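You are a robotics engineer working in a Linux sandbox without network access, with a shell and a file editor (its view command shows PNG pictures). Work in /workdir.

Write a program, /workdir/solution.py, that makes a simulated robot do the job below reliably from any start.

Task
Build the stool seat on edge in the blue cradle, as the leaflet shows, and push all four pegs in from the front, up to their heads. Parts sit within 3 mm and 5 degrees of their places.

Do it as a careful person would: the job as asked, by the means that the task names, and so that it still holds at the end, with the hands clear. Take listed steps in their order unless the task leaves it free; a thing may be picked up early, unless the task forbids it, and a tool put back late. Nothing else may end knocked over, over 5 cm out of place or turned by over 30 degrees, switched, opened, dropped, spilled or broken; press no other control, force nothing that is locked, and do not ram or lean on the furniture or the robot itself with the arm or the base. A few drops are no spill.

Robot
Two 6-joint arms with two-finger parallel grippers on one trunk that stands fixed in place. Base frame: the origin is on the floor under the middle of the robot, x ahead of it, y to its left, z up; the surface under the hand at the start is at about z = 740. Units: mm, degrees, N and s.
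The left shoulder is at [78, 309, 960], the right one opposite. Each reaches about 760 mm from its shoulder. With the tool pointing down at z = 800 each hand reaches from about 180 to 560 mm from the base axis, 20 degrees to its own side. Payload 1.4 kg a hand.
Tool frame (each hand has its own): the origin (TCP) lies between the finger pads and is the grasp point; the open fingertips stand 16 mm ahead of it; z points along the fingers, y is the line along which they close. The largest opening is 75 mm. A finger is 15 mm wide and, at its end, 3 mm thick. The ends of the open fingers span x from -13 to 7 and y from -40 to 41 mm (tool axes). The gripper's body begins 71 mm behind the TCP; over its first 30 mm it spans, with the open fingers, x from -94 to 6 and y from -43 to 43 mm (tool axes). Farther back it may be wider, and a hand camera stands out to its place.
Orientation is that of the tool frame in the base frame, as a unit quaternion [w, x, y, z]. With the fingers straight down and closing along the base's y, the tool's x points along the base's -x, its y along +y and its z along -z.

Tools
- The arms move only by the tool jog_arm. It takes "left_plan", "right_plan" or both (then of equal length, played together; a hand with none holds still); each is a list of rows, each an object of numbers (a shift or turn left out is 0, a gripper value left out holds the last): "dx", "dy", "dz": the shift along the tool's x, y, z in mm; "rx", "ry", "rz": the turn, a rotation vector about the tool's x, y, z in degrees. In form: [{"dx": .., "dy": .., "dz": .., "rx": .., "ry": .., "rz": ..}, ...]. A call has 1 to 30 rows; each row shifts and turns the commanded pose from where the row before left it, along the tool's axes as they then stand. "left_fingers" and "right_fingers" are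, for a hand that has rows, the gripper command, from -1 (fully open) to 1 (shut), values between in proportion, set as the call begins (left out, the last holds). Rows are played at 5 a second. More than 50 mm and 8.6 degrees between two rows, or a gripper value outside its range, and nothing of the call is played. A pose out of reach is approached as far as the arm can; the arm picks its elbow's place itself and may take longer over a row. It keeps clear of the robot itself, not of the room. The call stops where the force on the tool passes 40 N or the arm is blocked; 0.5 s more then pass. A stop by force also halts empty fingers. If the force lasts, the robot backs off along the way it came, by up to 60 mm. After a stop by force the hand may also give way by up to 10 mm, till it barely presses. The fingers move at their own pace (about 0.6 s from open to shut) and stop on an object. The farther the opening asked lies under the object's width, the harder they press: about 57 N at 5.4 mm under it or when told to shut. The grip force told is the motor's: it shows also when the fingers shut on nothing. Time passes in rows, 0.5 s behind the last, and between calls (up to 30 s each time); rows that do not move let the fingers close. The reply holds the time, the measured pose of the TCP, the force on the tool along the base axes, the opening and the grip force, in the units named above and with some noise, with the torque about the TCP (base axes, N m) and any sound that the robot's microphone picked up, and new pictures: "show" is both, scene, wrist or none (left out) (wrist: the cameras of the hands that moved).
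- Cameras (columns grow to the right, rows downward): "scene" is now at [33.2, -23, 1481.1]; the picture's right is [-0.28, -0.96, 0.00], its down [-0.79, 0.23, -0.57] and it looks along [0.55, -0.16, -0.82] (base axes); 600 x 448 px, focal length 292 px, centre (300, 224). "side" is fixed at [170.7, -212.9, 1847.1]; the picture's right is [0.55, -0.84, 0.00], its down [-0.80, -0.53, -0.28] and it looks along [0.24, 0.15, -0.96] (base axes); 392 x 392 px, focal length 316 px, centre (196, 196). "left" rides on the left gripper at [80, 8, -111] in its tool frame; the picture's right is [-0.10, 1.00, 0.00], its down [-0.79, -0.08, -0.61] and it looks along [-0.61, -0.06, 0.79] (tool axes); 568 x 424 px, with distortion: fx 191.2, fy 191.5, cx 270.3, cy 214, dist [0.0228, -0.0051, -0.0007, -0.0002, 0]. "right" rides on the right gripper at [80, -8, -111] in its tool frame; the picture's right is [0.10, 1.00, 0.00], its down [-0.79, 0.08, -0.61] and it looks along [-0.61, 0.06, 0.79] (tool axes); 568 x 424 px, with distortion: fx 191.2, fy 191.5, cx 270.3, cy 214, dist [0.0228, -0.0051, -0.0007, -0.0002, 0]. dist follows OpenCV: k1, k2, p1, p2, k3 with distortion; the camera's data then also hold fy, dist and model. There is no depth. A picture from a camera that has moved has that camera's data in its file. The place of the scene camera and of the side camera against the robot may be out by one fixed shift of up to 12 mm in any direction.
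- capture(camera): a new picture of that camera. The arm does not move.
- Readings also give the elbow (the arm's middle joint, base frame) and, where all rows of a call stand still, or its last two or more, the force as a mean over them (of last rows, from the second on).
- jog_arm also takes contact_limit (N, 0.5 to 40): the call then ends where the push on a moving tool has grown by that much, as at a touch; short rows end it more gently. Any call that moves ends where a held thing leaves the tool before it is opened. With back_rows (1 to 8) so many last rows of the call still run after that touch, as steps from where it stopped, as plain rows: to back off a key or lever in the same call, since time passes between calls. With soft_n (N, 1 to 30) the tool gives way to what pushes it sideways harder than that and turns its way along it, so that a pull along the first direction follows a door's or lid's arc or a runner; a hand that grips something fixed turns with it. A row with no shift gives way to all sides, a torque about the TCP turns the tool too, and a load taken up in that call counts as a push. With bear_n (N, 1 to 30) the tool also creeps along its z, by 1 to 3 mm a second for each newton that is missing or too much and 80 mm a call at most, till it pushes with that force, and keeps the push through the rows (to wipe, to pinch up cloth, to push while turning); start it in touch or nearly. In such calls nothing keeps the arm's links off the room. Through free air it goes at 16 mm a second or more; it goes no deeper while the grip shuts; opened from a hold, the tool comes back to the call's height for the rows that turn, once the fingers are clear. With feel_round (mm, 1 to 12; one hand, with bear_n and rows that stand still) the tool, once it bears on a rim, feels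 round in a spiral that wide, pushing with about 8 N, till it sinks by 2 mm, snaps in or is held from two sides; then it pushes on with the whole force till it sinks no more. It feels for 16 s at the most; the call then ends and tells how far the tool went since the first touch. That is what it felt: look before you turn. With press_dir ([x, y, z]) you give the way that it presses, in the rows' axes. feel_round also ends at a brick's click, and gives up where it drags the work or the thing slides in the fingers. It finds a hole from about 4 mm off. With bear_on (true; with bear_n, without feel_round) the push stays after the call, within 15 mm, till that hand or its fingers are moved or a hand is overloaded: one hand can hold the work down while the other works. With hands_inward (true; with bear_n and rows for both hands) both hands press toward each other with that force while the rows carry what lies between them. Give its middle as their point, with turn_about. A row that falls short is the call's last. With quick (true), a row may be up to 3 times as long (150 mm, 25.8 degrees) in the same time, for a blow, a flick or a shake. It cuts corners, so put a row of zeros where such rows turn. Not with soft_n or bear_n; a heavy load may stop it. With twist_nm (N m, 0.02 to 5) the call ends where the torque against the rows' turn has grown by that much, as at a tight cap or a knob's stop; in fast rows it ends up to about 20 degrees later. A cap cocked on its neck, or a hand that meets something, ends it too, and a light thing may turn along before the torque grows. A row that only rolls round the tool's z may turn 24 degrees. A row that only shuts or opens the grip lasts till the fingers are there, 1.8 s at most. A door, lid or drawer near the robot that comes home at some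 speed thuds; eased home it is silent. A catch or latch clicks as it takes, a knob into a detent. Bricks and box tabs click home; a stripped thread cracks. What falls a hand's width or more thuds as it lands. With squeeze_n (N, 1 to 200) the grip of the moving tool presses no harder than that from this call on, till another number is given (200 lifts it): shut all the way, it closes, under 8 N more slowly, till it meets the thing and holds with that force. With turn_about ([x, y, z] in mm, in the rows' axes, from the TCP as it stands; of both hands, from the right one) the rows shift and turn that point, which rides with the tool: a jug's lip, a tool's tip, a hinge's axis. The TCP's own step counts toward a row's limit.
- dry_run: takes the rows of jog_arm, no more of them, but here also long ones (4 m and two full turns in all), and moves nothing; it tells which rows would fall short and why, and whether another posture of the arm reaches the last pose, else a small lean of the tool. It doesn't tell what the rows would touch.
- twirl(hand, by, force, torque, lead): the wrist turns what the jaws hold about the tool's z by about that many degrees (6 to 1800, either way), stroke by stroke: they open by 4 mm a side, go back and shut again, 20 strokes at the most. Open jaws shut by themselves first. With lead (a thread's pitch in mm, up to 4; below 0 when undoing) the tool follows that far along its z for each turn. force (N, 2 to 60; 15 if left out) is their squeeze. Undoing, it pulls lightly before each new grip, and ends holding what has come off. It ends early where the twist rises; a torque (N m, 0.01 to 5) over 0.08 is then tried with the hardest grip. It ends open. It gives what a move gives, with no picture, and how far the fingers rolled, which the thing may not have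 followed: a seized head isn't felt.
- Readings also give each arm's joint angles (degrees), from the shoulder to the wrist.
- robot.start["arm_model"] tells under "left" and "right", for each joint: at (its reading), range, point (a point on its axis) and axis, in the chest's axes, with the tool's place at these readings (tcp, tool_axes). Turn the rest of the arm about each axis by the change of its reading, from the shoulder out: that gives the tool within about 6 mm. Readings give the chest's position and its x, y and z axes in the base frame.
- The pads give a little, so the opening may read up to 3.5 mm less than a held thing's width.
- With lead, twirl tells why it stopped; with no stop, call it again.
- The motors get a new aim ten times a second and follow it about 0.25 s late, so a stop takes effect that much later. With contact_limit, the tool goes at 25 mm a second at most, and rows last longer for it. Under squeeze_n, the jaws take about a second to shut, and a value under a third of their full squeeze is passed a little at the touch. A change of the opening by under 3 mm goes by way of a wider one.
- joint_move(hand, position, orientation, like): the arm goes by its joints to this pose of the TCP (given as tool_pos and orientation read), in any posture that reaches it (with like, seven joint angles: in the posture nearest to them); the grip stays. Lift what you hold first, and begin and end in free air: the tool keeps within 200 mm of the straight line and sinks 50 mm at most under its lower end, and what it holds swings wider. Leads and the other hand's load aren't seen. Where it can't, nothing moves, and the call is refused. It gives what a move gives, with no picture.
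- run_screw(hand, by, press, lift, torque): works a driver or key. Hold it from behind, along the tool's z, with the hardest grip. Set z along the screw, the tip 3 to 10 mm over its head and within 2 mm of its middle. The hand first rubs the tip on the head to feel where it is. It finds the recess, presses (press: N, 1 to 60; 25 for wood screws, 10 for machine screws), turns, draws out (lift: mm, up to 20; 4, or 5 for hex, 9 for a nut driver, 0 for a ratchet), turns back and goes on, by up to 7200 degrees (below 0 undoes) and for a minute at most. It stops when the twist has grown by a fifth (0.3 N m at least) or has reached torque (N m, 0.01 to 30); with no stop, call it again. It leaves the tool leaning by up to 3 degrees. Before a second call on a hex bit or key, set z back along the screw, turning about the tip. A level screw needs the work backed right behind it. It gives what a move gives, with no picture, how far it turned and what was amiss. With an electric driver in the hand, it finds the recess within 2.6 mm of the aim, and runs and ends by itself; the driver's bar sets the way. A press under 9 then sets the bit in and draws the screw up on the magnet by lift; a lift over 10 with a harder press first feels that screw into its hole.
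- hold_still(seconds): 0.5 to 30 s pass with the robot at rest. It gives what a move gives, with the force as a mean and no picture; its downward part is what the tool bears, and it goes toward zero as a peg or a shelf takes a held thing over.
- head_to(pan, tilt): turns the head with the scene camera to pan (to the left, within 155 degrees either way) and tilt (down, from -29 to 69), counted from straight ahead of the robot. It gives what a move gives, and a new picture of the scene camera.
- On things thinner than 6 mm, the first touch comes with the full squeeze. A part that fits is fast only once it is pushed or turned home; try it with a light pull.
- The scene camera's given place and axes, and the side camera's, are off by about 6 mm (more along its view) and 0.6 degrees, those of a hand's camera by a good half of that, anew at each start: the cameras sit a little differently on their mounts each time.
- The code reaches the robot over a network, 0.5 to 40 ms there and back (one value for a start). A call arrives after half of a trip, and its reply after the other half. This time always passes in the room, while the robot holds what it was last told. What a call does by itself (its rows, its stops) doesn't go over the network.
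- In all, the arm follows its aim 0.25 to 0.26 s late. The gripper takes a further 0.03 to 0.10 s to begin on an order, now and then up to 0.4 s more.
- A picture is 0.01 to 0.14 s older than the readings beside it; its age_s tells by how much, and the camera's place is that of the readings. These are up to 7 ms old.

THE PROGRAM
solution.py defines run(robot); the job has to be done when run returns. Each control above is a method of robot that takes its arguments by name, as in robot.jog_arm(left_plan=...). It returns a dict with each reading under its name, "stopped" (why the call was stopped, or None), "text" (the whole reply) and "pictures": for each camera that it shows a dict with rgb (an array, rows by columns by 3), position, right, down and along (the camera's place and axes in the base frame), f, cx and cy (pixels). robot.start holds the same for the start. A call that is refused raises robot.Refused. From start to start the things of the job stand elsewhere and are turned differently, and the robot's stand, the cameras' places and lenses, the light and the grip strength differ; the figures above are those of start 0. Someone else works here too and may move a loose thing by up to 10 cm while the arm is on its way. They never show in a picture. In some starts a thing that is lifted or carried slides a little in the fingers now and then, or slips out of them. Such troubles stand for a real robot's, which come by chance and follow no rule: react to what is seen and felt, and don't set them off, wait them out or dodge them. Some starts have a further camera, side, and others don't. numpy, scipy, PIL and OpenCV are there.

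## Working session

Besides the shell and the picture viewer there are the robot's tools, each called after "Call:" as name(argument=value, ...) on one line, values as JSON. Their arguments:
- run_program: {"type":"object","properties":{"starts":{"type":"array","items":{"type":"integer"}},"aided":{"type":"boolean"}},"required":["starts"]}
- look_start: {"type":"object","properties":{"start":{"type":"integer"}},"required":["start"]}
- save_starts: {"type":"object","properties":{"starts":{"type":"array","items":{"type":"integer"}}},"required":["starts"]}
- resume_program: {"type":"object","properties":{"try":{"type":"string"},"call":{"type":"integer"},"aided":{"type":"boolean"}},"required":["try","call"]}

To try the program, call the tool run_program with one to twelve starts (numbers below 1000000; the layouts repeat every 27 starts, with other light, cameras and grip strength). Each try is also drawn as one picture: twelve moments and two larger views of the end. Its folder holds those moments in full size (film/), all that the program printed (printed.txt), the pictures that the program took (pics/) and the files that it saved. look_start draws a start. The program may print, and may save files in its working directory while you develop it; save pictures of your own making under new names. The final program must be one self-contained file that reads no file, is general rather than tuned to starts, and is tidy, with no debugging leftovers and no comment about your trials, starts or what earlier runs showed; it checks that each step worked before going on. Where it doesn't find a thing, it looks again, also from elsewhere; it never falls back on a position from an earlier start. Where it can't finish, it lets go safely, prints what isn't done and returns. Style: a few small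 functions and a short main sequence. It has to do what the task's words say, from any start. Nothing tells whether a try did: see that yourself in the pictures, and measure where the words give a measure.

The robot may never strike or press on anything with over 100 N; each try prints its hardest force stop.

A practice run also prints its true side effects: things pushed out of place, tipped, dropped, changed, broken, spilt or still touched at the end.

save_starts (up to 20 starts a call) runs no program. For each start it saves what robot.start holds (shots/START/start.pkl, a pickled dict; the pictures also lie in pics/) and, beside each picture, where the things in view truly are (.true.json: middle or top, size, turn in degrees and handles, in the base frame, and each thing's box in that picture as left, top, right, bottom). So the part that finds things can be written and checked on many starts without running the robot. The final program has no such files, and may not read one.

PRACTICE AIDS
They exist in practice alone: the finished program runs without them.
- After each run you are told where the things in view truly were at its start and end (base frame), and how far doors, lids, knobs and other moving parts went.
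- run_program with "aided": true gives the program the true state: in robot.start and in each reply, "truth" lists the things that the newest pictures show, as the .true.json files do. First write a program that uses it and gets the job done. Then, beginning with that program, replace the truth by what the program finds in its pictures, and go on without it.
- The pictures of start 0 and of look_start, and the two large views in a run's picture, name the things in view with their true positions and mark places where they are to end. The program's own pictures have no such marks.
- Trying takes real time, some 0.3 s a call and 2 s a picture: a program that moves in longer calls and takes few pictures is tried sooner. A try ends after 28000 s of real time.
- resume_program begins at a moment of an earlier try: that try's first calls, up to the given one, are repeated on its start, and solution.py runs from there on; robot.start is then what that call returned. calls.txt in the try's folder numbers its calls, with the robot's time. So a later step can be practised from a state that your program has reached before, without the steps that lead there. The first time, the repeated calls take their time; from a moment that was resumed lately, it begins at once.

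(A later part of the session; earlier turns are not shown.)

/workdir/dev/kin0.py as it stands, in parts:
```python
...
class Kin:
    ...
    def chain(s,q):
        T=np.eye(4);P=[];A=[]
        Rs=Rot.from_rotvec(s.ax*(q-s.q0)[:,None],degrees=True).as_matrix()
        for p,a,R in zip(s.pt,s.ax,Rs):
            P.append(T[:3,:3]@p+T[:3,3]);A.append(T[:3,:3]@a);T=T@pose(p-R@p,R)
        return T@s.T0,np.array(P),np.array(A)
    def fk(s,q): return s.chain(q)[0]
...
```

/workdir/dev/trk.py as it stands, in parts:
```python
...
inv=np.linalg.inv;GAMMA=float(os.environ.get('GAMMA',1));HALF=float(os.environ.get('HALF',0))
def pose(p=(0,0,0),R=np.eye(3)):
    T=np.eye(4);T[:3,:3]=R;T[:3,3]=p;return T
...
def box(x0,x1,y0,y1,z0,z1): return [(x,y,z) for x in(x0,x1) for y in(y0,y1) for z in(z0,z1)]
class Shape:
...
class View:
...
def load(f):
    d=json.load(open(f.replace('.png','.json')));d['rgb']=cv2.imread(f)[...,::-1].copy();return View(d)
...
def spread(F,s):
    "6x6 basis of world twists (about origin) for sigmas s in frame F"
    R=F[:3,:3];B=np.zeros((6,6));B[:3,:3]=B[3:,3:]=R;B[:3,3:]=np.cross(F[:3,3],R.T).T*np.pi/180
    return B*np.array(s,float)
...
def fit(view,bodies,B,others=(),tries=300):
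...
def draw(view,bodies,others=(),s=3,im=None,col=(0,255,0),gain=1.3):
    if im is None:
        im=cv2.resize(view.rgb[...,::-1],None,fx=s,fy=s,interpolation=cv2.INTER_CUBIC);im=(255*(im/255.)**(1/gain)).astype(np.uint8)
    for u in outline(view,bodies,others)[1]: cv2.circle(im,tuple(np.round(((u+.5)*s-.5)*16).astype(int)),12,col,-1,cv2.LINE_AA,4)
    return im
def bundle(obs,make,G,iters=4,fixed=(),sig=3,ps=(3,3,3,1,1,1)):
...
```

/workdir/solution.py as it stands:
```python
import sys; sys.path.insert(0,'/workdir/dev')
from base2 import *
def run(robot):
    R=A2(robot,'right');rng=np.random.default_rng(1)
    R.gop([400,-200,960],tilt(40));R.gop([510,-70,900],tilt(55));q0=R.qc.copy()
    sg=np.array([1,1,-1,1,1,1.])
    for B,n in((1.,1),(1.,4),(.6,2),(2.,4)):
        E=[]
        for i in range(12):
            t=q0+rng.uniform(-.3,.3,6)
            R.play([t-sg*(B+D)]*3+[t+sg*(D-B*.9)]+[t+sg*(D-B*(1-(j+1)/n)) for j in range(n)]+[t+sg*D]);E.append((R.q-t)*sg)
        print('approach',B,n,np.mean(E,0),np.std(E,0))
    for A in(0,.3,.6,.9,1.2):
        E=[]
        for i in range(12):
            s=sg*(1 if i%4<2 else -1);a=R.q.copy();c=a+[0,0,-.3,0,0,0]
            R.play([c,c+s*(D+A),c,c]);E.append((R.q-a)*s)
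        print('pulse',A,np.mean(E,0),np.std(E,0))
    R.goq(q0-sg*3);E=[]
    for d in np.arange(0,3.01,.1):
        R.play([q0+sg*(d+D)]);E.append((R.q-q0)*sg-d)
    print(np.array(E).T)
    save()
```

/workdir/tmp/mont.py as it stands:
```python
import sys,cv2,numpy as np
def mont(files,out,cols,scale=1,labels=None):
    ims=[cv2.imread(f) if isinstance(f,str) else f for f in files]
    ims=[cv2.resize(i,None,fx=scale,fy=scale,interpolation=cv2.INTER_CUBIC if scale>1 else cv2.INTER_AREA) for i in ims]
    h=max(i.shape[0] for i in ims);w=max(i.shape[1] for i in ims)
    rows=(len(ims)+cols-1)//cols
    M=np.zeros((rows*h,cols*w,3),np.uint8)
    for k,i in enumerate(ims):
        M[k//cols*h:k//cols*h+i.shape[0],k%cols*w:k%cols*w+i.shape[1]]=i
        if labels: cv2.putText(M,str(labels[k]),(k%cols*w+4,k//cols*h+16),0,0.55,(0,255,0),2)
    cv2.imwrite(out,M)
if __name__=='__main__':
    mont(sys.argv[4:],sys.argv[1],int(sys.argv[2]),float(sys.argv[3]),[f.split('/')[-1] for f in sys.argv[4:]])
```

```bash
cd /workdir; python3 - <<'E'
import sys,pickle; sys.path[:0]=['dev','tmp']
from kin0 import *
np.set_printoptions(suppress=True,precision=2,linewidth=170)
for s in(9,8):
    st=pickle.load(open(f'shots/{s}/start.pkl','rb'));log=pickle.load(open(f'runs/008_start{s}/log.pkl','rb'));K=Kin(st,'right')
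    X=[];Y=[]
    for o in log:
        T,P,A=K.chain(o['q']);tau=np.cross(A,T[:3,3]-P)@np.array(o['right_ft_force'])/1000+A@np.array(o['right_torque'])
        X.append(o['qc']-o['q']);Y.append(-tau)
    X=np.array(X);Y=np.array(Y)
    for j in range(6):
        p=np.polyfit(X[:,j],Y[:,j],1);print(j,p*[57.3,1],np.std(Y[:,j]-np.polyval(p,X[:,j])))
for o,x,y in list(zip(log,X,Y))[-31:-10]:
    print(o['right_joint angles'],o['right_tool_pos'],o['right_elbow'],x[1:4],y[1:4],o['t'])
E
```

```text
0 [109.49   0.13] 0.34788112532670695
1 [-14.37  -0.12] 0.35512471027384446
2 [98.15  0.59] 0.6769460956349923
3 [-42.13  -0.05] 0.4423962691472468
4 [-28.12  -0.  ] 0.13411656496114246
5 [15.25 -0.  ] 0.062063547632591545
0 [131.84   0.07] 0.35860233983037754
1 [-8.15 -0.27] 0.2787646273360173
2 [90.55  0.16] 0.42114130967429436
3 [-47.52  -0.32] 0.37515969443694996
4 [-22.83   0.01] 0.1335637320154319
5 [16.74 -0.02] 0.06265846534883807
[34.6, 25.1, 0.0, 107.8, -2.1, 117.0, 20.7] [505.6, -67.7, 894.9] [166.3, -225.8, 1201.1] [ 1.64 -1.54  1.52] [-0.5  -2.31 -1.33] 188.7
[34.6, 25.2, 0.0, 107.8, -1.5, 117.5, 21.3] [504.4, -69.3, 893.0] [166.3, -225.8, 1201.1] [ 1.6  -1.64  1.15] [-0.72 -2.54 -1.46] 189.4
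[34.7, 25.2, 0.0, 107.8, -1.5, 117.5, 21.3] [504.2, -68.8, 893.1] [166.3, -225.8, 1201.1] [ 1.72 -1.76  1.27] [-0.29 -2.09 -1.24] 190.2
[34.7, 25.2, 0.0, 107.8, -1.5, 117.5, 21.4] [504.1, -68.5, 893.2] [169.0, -223.3, 1197.8] [ 1.81 -1.8   1.29] [-0.29 -2.47 -1.49] 190.9
[34.7, 25.3, 0.0, 107.8, -1.5, 117.5, 21.4] [503.9, -68.4, 892.5] [169.0, -223.3, 1197.8] [ 1.83 -1.89  1.34] [-0.15 -2.43 -1.5 ] 191.7
[34.8, 25.4, 0.0, 107.7, -1.5, 117.6, 21.5] [504.1, -68.2, 892.4] [169.3, -223.0, 1199.4] [ 1.87 -1.92  1.43] [-0.49 -2.46 -1.44] 192.4
[34.8, 25.4, 0.0, 107.7, -1.5, 117.7, 21.6] [504.2, -68.1, 892.5] [169.3, -223.0, 1199.4] [ 1.96 -2.05  1.65] [-0.21 -2.24 -1.35] 193.2
[34.8, 25.8, 0.0, 106.8, -0.5, 117.8, 21.8] [504.7, -67.5, 892.4] [170.7, -223.0, 1196.2] [ 1.7  -1.28  0.66] [-0.42 -2.31 -1.37] 194.1
[34.9, 25.8, 0.0, 106.8, -0.5, 117.9, 22.0] [504.6, -67.0, 892.5] [170.7, -223.0, 1196.2] [ 1.81 -1.41  0.84] [-0.42 -2.04 -1.21] 194.9
[35.0, 25.8, 0.0, 106.8, -0.5, 117.9, 22.0] [504.5, -66.7, 892.4] [170.6, -223.6, 1196.0] [ 1.89 -1.58  1.08] [-0.03 -2.12 -1.36] 195.6
[35.2, 26.0, 0.0, 106.8, -0.5, 118.3, 22.1] [503.7, -65.7, 890.8] [172.5, -220.3, 1197.4] [ 1.69 -1.47  0.91] [-0.27 -2.19 -1.31] 196.4
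[35.2, 26.0, 0.0, 106.8, -0.5, 118.4, 22.1] [503.8, -65.7, 890.9] [172.5, -220.3, 1197.4] [ 1.78 -1.53  0.99] [-0.63 -2.68 -1.57] 197.1
[35.3, 26.2, 0.0, 106.7, -0.5, 118.4, 22.1] [503.5, -65.6, 889.9] [170.0, -220.9, 1195.6] [ 1.81 -1.78  1.29] [-0.5  -2.61 -1.54] 197.8
[35.4, 26.2, 0.0, 106.6, -0.4, 118.5, 22.4] [503.1, -64.2, 890.4] [170.0, -220.9, 1195.6] [ 1.9  -1.72  1.21] [-0.5  -2.49 -1.46] 198.6
[35.5, 26.3, 0.0, 106.6, -0.4, 118.6, 22.5] [503.0, -63.1, 889.3] [170.9, -219.4, 1199.6] [ 1.76 -1.66  1.26] [-0.53 -2.16 -1.23] 199.3
[35.6, 26.4, 0.0, 106.6, -0.4, 118.6, 22.5] [503.0, -63.0, 889.4] [170.9, -219.4, 1199.6] [ 1.86 -1.73  1.33] [-0.54 -2.43 -1.42] 200.1
[35.7, 26.4, 0.0, 106.6, -0.4, 118.7, 22.6] [502.2, -61.9, 889.2] [170.2, -219.2, 1198.3] [ 1.95 -1.92  1.54] [-0.26 -2.52 -1.54] 200.8
[35.7, 26.8, 0.0, 106.0, 0.4, 118.7, 22.7] [502.1, -62.1, 887.6] [172.7, -218.7, 1195.2] [ 1.7  -1.53  0.9 ] [-0.48 -2.63 -1.57] 201.6
[35.8, 26.9, 0.0, 105.9, 0.5, 118.8, 22.8] [501.7, -61.2, 886.9] [174.5, -218.4, 1193.4] [ 1.64 -1.45  0.77] [-0.64 -2.8  -1.67] 202.3
[35.9, 27.0, 0.0, 105.9, 0.6, 118.8, 22.8] [501.7, -60.8, 886.6] [174.5, -218.4, 1193.4] [ 1.67 -1.51  0.89] [-0.61 -2.71 -1.62] 203.1
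[36.0, 27.0, 0.0, 105.8, 0.6, 118.9, 22.9] [501.6, -60.1, 886.7] [174.5, -218.4, 1193.4] [ 1.71 -1.49  0.89] [-0.61 -2.6  -1.54] 203.8
```

```bash
cd /workdir; python3 - <<'E'
import sys,pickle; sys.path[:0]=['dev','tmp']
from kin0 import *
from trk import untwist,inv
np.set_printoptions(suppress=True,precision=2,linewidth=170)
D=np.array([.45,1.8,1,1.5,1.05,.9]);sg=np.array([1,1,-1,1,1,1.])
for s in(9,8):
    st=pickle.load(open(f'shots/{s}/start.pkl','rb'));log=pickle.load(open(f'runs/008_start{s}/log.pkl','rb'));K=Kin(st,'right')
    def err(o):
        A,B=K.fk(o['qc']-sg*D),K.fk(o['q']);return np.r_[B[:3,3]-A[:3,3],Rot.from_matrix(B[:3,:3]@A[:3,:3].T).as_rotvec(degrees=True)]
    for k in range(4):
        E=np.array([err(o) for o in log[2+12*k:14+12*k]]);print(E.mean(0),E.std(0))
    print(np.array([err(o) for o in log[-31:]]).T.round(1))
E
```

```text
[-2.07 -2.13 -7.28 -0.65  0.68  0.04] [0.93 1.55 1.01 0.08 0.05 0.07]
[-1.7  -2.25 -5.72 -0.44  0.63 -0.05] [0.4  0.7  0.79 0.16 0.15 0.1 ]
[-2.39 -2.81 -5.58 -0.52  0.62 -0.01] [0.64 0.69 0.66 0.07 0.1  0.15]
[-2.78 -2.9  -6.42 -0.61  0.55  0.  ] [0.62 0.81 0.58 0.09 0.08 0.15]
[[-3.5 -4.4 -4.1 -3.4 -3.2 -2.4 -2.2 -2.1 -2.1 -2.2 -1.9 -1.8 -2.2 -2.1 -1.7 -1.6 -2.1 -2.4 -2.1 -2.7 -2.7 -2.8 -3.1 -2.9 -2.1 -1.3 -1.9 -2.  -1.7 -2.4 -2.1]
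 [ 1.  -1.2 -1.8 -2.1 -2.7 -2.3 -3.1 -3.1 -3.3 -3.6 -4.2 -4.3 -3.8 -4.1 -4.1 -4.3 -3.6 -2.9 -3.5 -2.7 -3.4 -3.5 -3.6 -4.1 -4.2 -3.4 -3.7 -3.5 -4.  -2.8 -3.7]
 [-2.9 -4.4 -6.1 -5.6 -5.3 -6.8 -7.4 -7.  -6.6 -7.1 -6.7 -6.  -6.3 -5.8 -6.8 -6.1 -5.6 -5.1 -5.5 -5.2 -6.6 -6.9 -7.4 -8.4 -7.4 -5.5 -5.7 -5.2 -4.9 -4.3 -6. ]
 [-0.2 -0.4 -0.5 -0.4 -0.4 -0.7 -0.7 -0.7 -0.6 -0.7 -0.7 -0.5 -0.6 -0.5 -0.8 -0.8 -0.7 -0.6 -0.7 -0.5 -0.6 -0.6 -0.6 -0.7 -0.4 -0.5 -0.7 -0.6 -0.6 -0.5 -0.5]
 [ 0.1  0.5  0.8  0.7  0.7  0.8  1.   0.8  0.7  0.7  0.7  0.6  0.7  0.5  0.7  0.8  0.6  0.5  0.5  0.4  0.7  0.6  0.7  0.7  0.6  0.6  0.8  0.7  0.6  0.6  0.6]
 [ 0.8  0.2  0.2  0.1  0.1  0.  -0.  -0.1 -0.1 -0.1 -0.   0.   0.   0.2 -0.  -0.1 -0.1 -0.  -0.   0.1  0.   0.1  0.2  0.2  0.1 -0.1 -0.3 -0.1 -0.2 -0.1 -0.2]]
[-4.42 -0.18 -8.04 -0.67  1.05  0.35] [0.34 0.46 0.78 0.12 0.08 0.12]
[-3.9  -1.28 -7.43 -0.51  0.92  0.23] [0.31 0.34 0.3  0.12 0.12 0.09]
[-4.08 -1.68 -7.29 -0.58  1.06  0.2 ] [0.37 0.53 0.83 0.14 0.15 0.1 ]
[-4.38 -1.97 -7.51 -0.63  0.98  0.2 ] [0.35 0.33 0.59 0.13 0.13 0.1 ]
[[-4.4 -5.4 -5.3 -5.2 -5.2 -4.7 -4.4 -3.6 -3.5 -3.4 -3.9 -3.6 -3.6 -3.8 -3.6 -3.4 -3.9 -3.8 -3.9 -3.6 -3.5 -3.6 -3.6 -4.2 -3.5 -3.5 -3.1 -3.6 -3.6 -3.3 -3.6]
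 [ 2.3  0.  -0.1 -0.5 -1.  -1.4 -2.  -2.  -2.2 -2.5 -2.2 -2.8 -3.4 -2.6 -2.2 -2.7 -2.2 -3.1 -2.8 -3.1 -3.  -3.  -3.2 -2.6 -2.9 -2.7 -3.3 -3.3 -3.  -3.5 -3.5]
 [-5.1 -6.6 -6.1 -5.7 -6.  -5.7 -5.2 -4.9 -4.4 -4.2 -5.4 -4.9 -5.5 -4.6 -5.4 -4.9 -4.7 -5.9 -6.2 -6.2 -5.7 -6.1 -5.6 -5.7 -5.7 -5.3 -4.8 -5.6 -5.3 -4.8 -5.8]
 [-0.6 -0.8 -0.7 -0.6 -0.6 -0.5 -0.4 -0.7 -0.5 -0.5 -0.8 -0.8 -0.7 -0.5 -0.6 -0.5 -0.4 -0.8 -0.7 -0.7 -0.7 -0.6 -0.6 -0.8 -0.8 -0.8 -0.7 -0.7 -0.7 -0.7 -0.7]
 [ 0.7  1.   0.9  0.9  0.9  0.9  0.7  1.1  1.   0.9  1.   0.9  0.9  0.8  0.9  0.9  0.7  1.1  1.2  1.2  1.2  1.1  1.1  1.1  1.   1.   0.9  1.   1.   0.8  0.8]
 [ 1.1  0.4  0.5  0.4  0.4  0.5  0.4  0.3  0.3  0.2  0.2  0.2  0.2  0.2  0.3  0.4  0.3  0.3  0.3  0.4  0.4  0.4  0.5 -0.  -0.2  0.  -0.  -0.1 -0.   0.   0.1]]
```

```bash
cd /workdir
cat >> dev/geo0.py <<'E'
def cradle(G,like=None):
    g=type('',(),G)
    out=[box(g.ax0,g.ax1,-g.ay,g.ay,g.az,g.hb),box(g.sx0,g.sx1,-g.sy,g.sy,g.hb,g.hs)]
    for s in(-1,1):
        out.append([(x,s*y,z) for y in(g.by0,g.by1) for x,z in((g.bx0,g.hs),(g.bx1,g.hs),(g.bx1,g.bh),(g.bx0+3,g.bh),(g.bx0,g.bh-3))])
        out.append([(x,s*y,z) for x in(g.ex0,g.ex1) for y,z in((g.ey0,g.hs),(g.ey1,g.hs),(g.ey1,g.he),(g.ey0+g.ec,g.he),(g.ey0,g.he-g.ed))])
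        out.append([(x,s*y,z) for y in(g.ly0,g.ly1) for x,z in((g.lx1,g.hs),(g.lx0,g.hs),(g.lx0,g.hl),(g.lx1-g.lc,g.hl),(g.lx1,g.hl-2))])
    return Shape(out,spacing=3,like=like)
CG=dict(ax0=-70,ax1=70,ay=140,az=0,hb=16,sx0=-24,sx1=26,sy=135,hs=28,bx0=13.5,bx1=24,by0=40,by1=111,bh=54,ex0=-20,ex1=20,ey0=117,ey1=135,he=44,ec=3,ed=3,lx0=-22,lx1=-13.5,ly0=99,ly1=115,hl=34,lc=2)
E
cat > tmp/ba2.py <<'E'
import sys,pickle,time; sys.path[:0]=['dev','tmp']
from geo0 import *
from mont import mont
np.set_printoptions(suppress=True,precision=2,linewidth=170)
log=pickle.load(open('runs/006_start9/log.pkl','rb'))
C=pose((557,-70,740))
vs=[(View(o['pictures'][o['hand']]),o) for o in log if o['hand'] in o['pictures']]+[(load(f'runs/005_start9/pics/{f}_right.png'),None) for f in ('005','006','007','008','010','013')]+[(load(f'runs/004_start9/pics/{f}_right.png'),None) for f in ('006','007','009','010','011')]
def search(sh):
  obs=[]
  for v,o in vs:
    v.ymax=182
    M,q,n=fit(v,[(sh,C)],spread(v.T,(6,6,6,2,2,2)))
    obs.append(dict(view=v,T=M@C,o=o,q=q))
  return obs
G=CG
for k in range(2):
    obs=search(cradle(G));G=bundle([o for o in obs[28:] if o['q']>.4],cradle,G,iters=6,fixed=('az','ay','ax0'))
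obs=search(cradle(G));print(np.array([o['q'] for o in obs[28:]]))
pickle.dump([dict(T=C@inv(o['T'])@o['view'].T,q=o['q'],cam=o['view'].T,hand=o['o']['hand'],qm=np.array(o['o'][o['o']['hand']+'_joint angles'])[[0,1,3,4,5,6]],qc=o['o']['qc']) for o in obs if o['o']],open('tmp/obs6.pkl','wb'))
sh=cradle(G)
mont([draw(o['view'],[(sh,o['T'])],s=4)[y:y+500,x:x+900] for o,x,y in ((obs[-6],1350,350),(obs[-10],700,100),(obs[-11],700,100),(obs[-3],400,250))],'tmp/m.png',2)
E
python3 tmp/ba2.py; python3 tmp/cal.py | grep -A1 '(0, 1, 0)'; HALF=.5 python3 tmp/ba2.py;  python3 tmp/cal.py | grep -A1 '(0, 1, 0)'
```

```text
0.638 0.675 0.694 0.702 0.706 0.71 
 ax1=67.26, hb=15.82, sx0=-23.54, sx1=28.24, sy=135.08, hs=28.35, bx0=13.68, bx1=24.28, by0=40.36, by1=110.94, bh=54.49, ex0=-18.91, ex1=21.09, ey0=116.90, ey1=134.28, he=44.58, ec=3.88(±0.2), ed=3.32(±0.2), lx0=-21.89, lx1=-11.96, ly0=98.97, ly1=115.18, hl=35.29, lc=2.38(±0.3)
0.727 0.74 0.747 0.748 0.749 0.749 
 ax1=66.77, hb=16.36, sx0=-23.41, sx1=29.57, sy=135.13, hs=29.12, bx0=13.61, bx1=24.27, by0=40.40, by1=110.82, bh=55.30, ex0=-18.86, ex1=20.91, ey0=116.78, ey1=134.09, he=45.51, ec=4.36(±0.3), ed=3.04(±0.2), lx0=-21.87, lx1=-12.13, ly0=98.80, ly1=115.16, hl=36.26, lc=1.21
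[0.75 0.74 0.75 0.74 0.74 0.6  0.79 0.75 0.76 0.75 0.73 0.7  0.74 0.69 0.77 0.77 0.76 0.73 0.72 0.78 0.73 0.83 0.81 0.79 0.76 0.68 0.83 0.76 0.77 0.8  0.7  0.62 0.69
 0.75 0.75 0.66 0.78 0.78 0.69 0.82 0.93]
right (0, 1, 0) rms [1.66 0.81 1.03 0.24 0.17 0.23]
    [ 0.18  1.2  -0.42 -0.3   0.39  1.24] [ 0.31  5.14  0.3  -0.35  0.21  0.21] [-0.23 -0.01  0.09 -0.23 -0.22 -0.19]
--
left (0, 1, 0) rms [1.97 0.59 0.93 0.13 0.19 0.27]
    [-0.75  1.16 -1.02  1.69 -0.39 -0.32] [-2.23  1.62  1.34 -0.11  0.1   0.2 ] [ 0.04  0.    0.25 -0.04  0.   -0.17]
0.633 0.669 0.688 0.698 0.702 0.705 
 ax1=67.30, hb=15.83, sx0=-23.56, sx1=28.33, sy=135.12, hs=28.38, bx0=13.65, bx1=24.27, by0=40.37, by1=110.90, bh=54.53, ex0=-18.94, ex1=21.04, ey0=116.88, ey1=134.26, he=44.63, ec=3.81(±0.2), ed=3.32(±0.2), lx0=-21.91, lx1=-11.99, ly0=98.99, ly1=115.20, hl=35.32, lc=2.40(±0.3)
0.723 0.735 0.742 0.744 0.744 0.745 
 ax1=66.73, hb=16.40, sx0=-23.44, sx1=29.53, sy=135.13, hs=29.19, bx0=13.57, bx1=24.20, by0=40.37, by1=110.72, bh=55.41, ex0=-18.88, ex1=20.87, ey0=116.71, ey1=133.99, he=45.59, ec=4.29(±0.3), ed=3.00(±0.2), lx0=-21.89, lx1=-12.16, ly0=98.75, ly1=115.12, hl=36.32, lc=1.19
[0.75 0.74 0.75 0.74 0.74 0.59 0.78 0.76 0.77 0.76 0.73 0.7  0.73 0.69 0.77 0.77 0.76 0.74 0.72 0.79 0.72 0.83 0.82 0.79 0.76 0.68 0.83 0.76 0.78 0.8  0.71 0.62 0.7
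 0.75 0.75 0.67 0.78 0.78 0.69 0.82 0.89]
right (0, 1, 0) rms [1.62 0.77 0.98 0.24 0.16 0.24]
    [ 0.18  1.09 -0.24 -0.41  0.38  1.23] [ 0.12  5.11  0.88 -0.17  0.18  0.2 ] [-0.23 -0.01  0.08 -0.23 -0.23 -0.19]
--
left (0, 1, 0) rms [2.09 0.51 1.01 0.12 0.2  0.25]
    [-0.79  1.19 -1.12  1.83 -0.48 -0.36] [-2.82  1.47  1.8  -0.05  0.09  0.21] [ 0.07 -0.    0.24 -0.07  0.06 -0.13]
```

View /workdir/tmp/m.png

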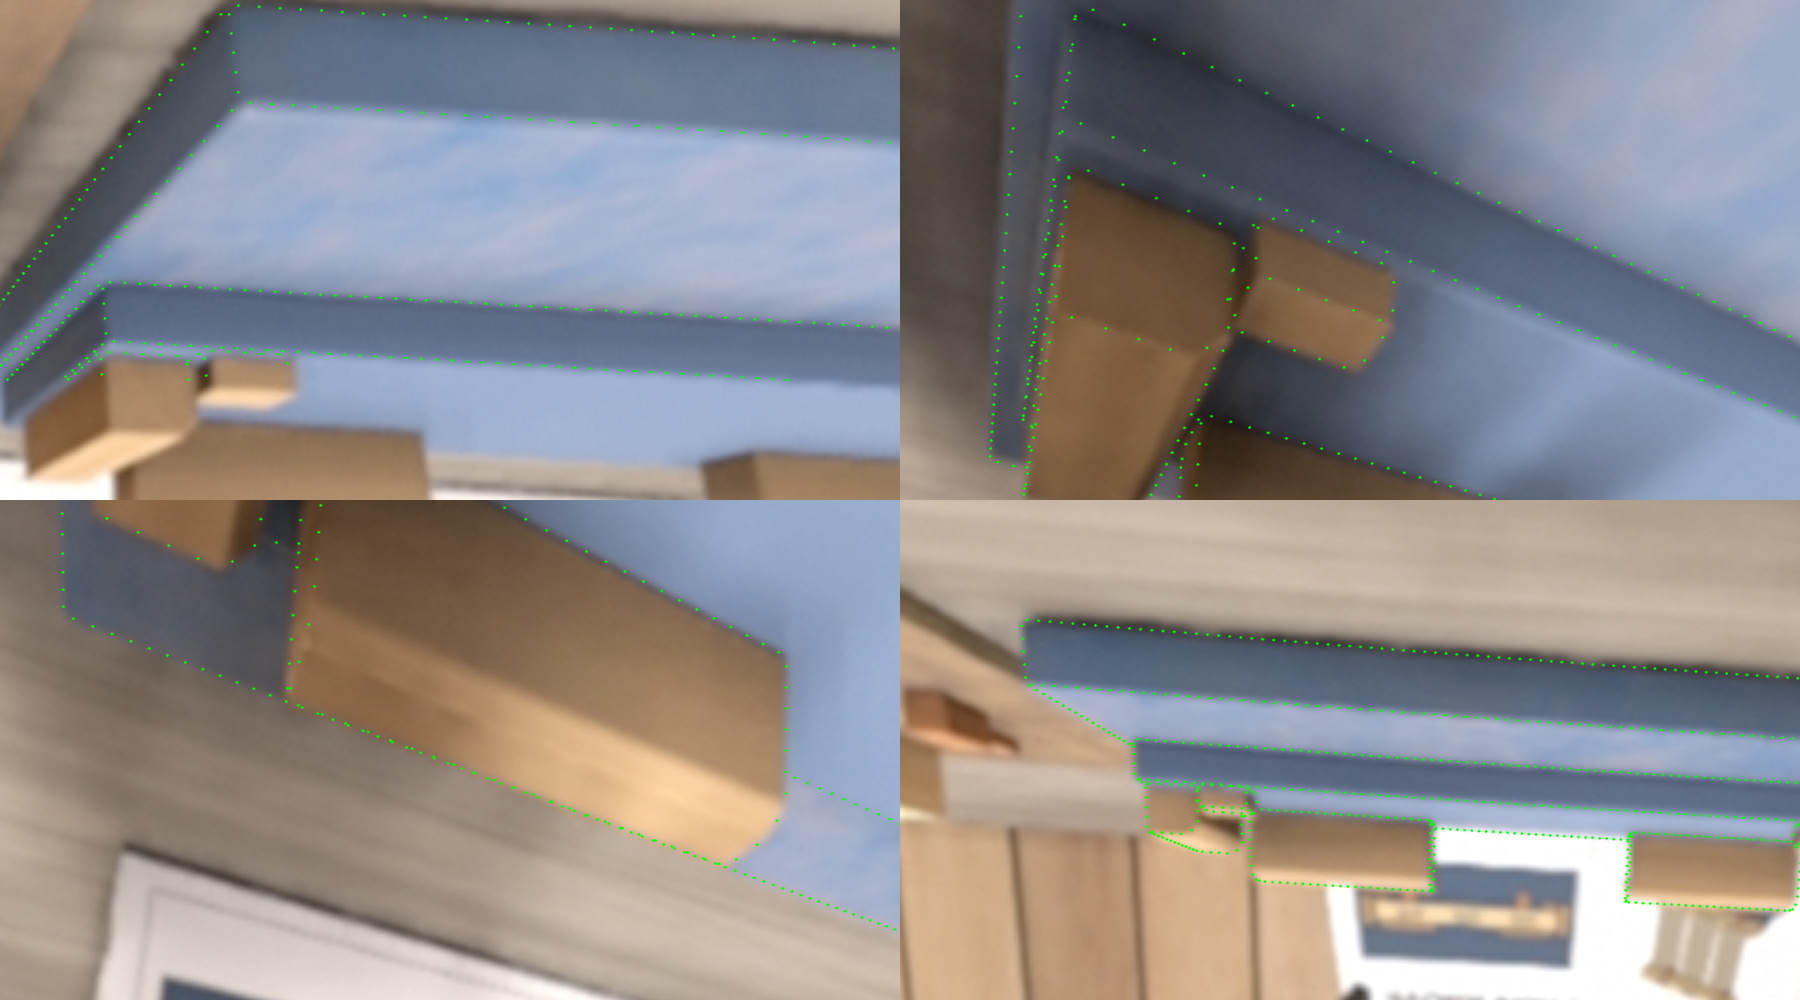

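```bash
cd /workdir; ls; wc -l dev/*.py tmp/*.py solution.py; cat dev/kin0.py dev/base0.py dev/base2.py
```

```text
dev
pics
runs
shots
solution.py
start0
tmp
   30 dev/base0.py
   19 dev/base1.py
   30 dev/base2.py
   27 dev/geo0.py
   27 dev/kin0.py
  131 dev/trk.py
  130 dev/vis0.py
   16 tmp/ba1.py
   21 tmp/ba2.py
   30 tmp/ba3.py
   21 tmp/cal.py
   12 tmp/crop.py
   13 tmp/mont.py
   23 solution.py
  530 total
import numpy as np
from scipy.spatial.transform import Rotation as Rot
J=[0,1,3,4,5,6]
def pose(p=(0,0,0),R=np.eye(3)):
    T=np.eye(4);T[:3,:3]=R;T[:3,3]=p;return T
def Rq(q): return Rot.from_quat([q[1],q[2],q[3],q[0]]).as_matrix()
class Kin:
    def __init__(s,start,h):
        m=start['arm_model'][h];s.q0=np.array(m['at'])[J];s.lim=np.array(m['range'])[J]
        s.pt=np.array(m['point'])[J]+[0,0,960];s.ax=np.array(m['axis'])[J];s.ax/=np.linalg.norm(s.ax,axis=1)[:,None]
        s.T0=pose(np.array(m['tcp'])+[0,0,960],Rot.from_matrix(np.array(m['tool_axes']).T).as_matrix())
    def chain(s,q):
        T=np.eye(4);P=[];A=[]
        Rs=Rot.from_rotvec(s.ax*(q-s.q0)[:,None],degrees=True).as_matrix()
        for p,a,R in zip(s.pt,s.ax,Rs):
            P.append(T[:3,:3]@p+T[:3,3]);A.append(T[:3,:3]@a);T=T@pose(p-R@p,R)
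        return T@s.T0,np.array(P),np.array(A)
    def fk(s,q): return s.chain(q)[0]
    def jac(s,q):
        T,P,A=s.chain(q);return T,np.vstack([np.cross(A,T[:3,3]-P).T*np.pi/180,A.T])
    def ik(s,G,q):
        q=q.copy();w=np.array([1,1,1,3,3,3.])
        for _ in range(60):
            T,Jm=s.jac(q);e=np.r_[G[:3,3]-T[:3,3],Rot.from_matrix(G[:3,:3]@T[:3,:3].T).as_rotvec(degrees=True)]*w
            if np.abs(e).max()<1e-3:break
            Jm=Jm*w[:,None];d=np.linalg.solve(Jm.T@Jm+0.01*np.eye(6),Jm.T@e);q=np.clip(q+d*min(1,20/np.abs(d).max()),*s.lim.T)
        return q,np.linalg.norm(e)
import numpy as np, os, pickle, time
from scipy.spatial.transform import Rotation as Rot
def Rq(q): return Rot.from_quat([q[1],q[2],q[3],q[0]]).as_matrix()
def frame(z,y):
    z=np.array(z,float);z/=np.linalg.norm(z);y=np.array(y,float);y-=z*(y@z);y/=np.linalg.norm(y)
    return np.column_stack([np.cross(y,z),y,z])
def tilt(deg,yaw=0,roll=0):
    return Rot.from_euler('z',yaw,degrees=True).as_matrix()@frame([np.sin(np.radians(deg)),0,-np.cos(np.radians(deg))],[0,1,0])@Rot.from_euler('z',roll,degrees=True).as_matrix()
LOG=[]
class Arm:
    def __init__(s,robot,h):
        s.r=robot;s.h=h;s.p=np.array(robot.start[h+'_tool_pos']);s.R=Rq(robot.start[h+'_orientation'])
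    def rows(s,p,R,step=35,ang=7):
        p=np.array(p,float)
        rv=Rot.from_matrix(s.R.T@R).as_rotvec()
        n=int(max(1,np.ceil(np.linalg.norm(p-s.p)/step),np.ceil(np.degrees(np.linalg.norm(rv))/ang)))
        out=[]
        for i in range(n):
            Ri=s.R@Rot.from_rotvec(rv*i/n).as_matrix()
            d=Ri.T@(p-s.p)/n;r=np.degrees(rv/n)
            out.append(dict(dx=d[0],dy=d[1],dz=d[2],rx=r[0],ry=r[1],rz=r[2]))
        return out
    def go(s,p,R,**k):
        rows=s.rows(p,R)+[{}]
        o=s.r.jog_arm(**{s.h+'_plan':rows},**k)
        s.p=np.array(p,float);s.R=R
        e=Rot.from_matrix(Rq(o[s.h+'_orientation'])@R.T).as_rotvec(degrees=True)
        print(s.h,np.round(p),'err',np.round(np.array(o[s.h+'_tool_pos'])-p,1),np.round(e,1),o['stopped'],o[s.h+'_joint angles'],o[s.h+'_ft_force'],o['text'].split('t: ')[0][:300])
        LOG.append(o); pickle.dump(LOG,open('log.pkl','wb'))
        return o
import sys,pickle; sys.path.insert(0,'/workdir/dev')
from kin0 import *
from base0 import tilt,frame
np.set_printoptions(suppress=True,precision=2,linewidth=170)
inv=np.linalg.inv
LOG=[]
D=np.array([.45,1.8,1,1.5,1.05,.9])
class A2:
    def __init__(s,robot,h):
        s.r=robot;s.h=h;s.K=Kin(robot.start,h);s.read(robot.start);s.qc=s.q.copy()
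    def read(s,o):
        s.q=s.K.ik(pose(o[s.h+'_tool_pos'],Rq(o[s.h+'_orientation'])),np.array(o[s.h+'_joint angles'])[J])[0]
    def play(s,qs,**k):
        rows=[];T=s.K.fk(s.qc)
        for q in qs:
            N=s.K.fk(q);d=inv(T)@N;T=N
            rows.append(dict(zip(('dx','dy','dz','rx','ry','rz'),np.r_[d[:3,3],Rot.from_matrix(d[:3,:3]).as_rotvec(degrees=True)].tolist())))
        o=s.r.jog_arm(**{s.h+'_plan':rows},**k);s.qc=qs[-1].copy();s.read(o)
        bad=[x for x in o if 'reach' in x]
        if o['stopped'] or bad: print('!!',o['stopped'],bad)
        o.update(hand=s.h,q=s.q,qc=s.qc);LOG.append(o);return o
    def goq(s,q,**k):
        A,B=s.K.fk(s.qc),s.K.fk(q)
        n=int(max(np.linalg.norm(A[:3,3]-B[:3,3])/30,np.abs(q-s.qc).max()/5,np.degrees(Rot.from_matrix(A[:3,:3].T@B[:3,:3]).magnitude())/6))+1
        return s.play([s.qc+(q-s.qc)*(i+1)/n for i in range(n)]+[q],**k)
    def gop(s,p,R,**k):
        q,e=s.K.ik(pose(p,R),s.qc)
        if e>.1: print('unreachable',p,e)
        return s.goq(q,**k)
def save(): pickle.dump(LOG,open('log.pkl','wb'))
```

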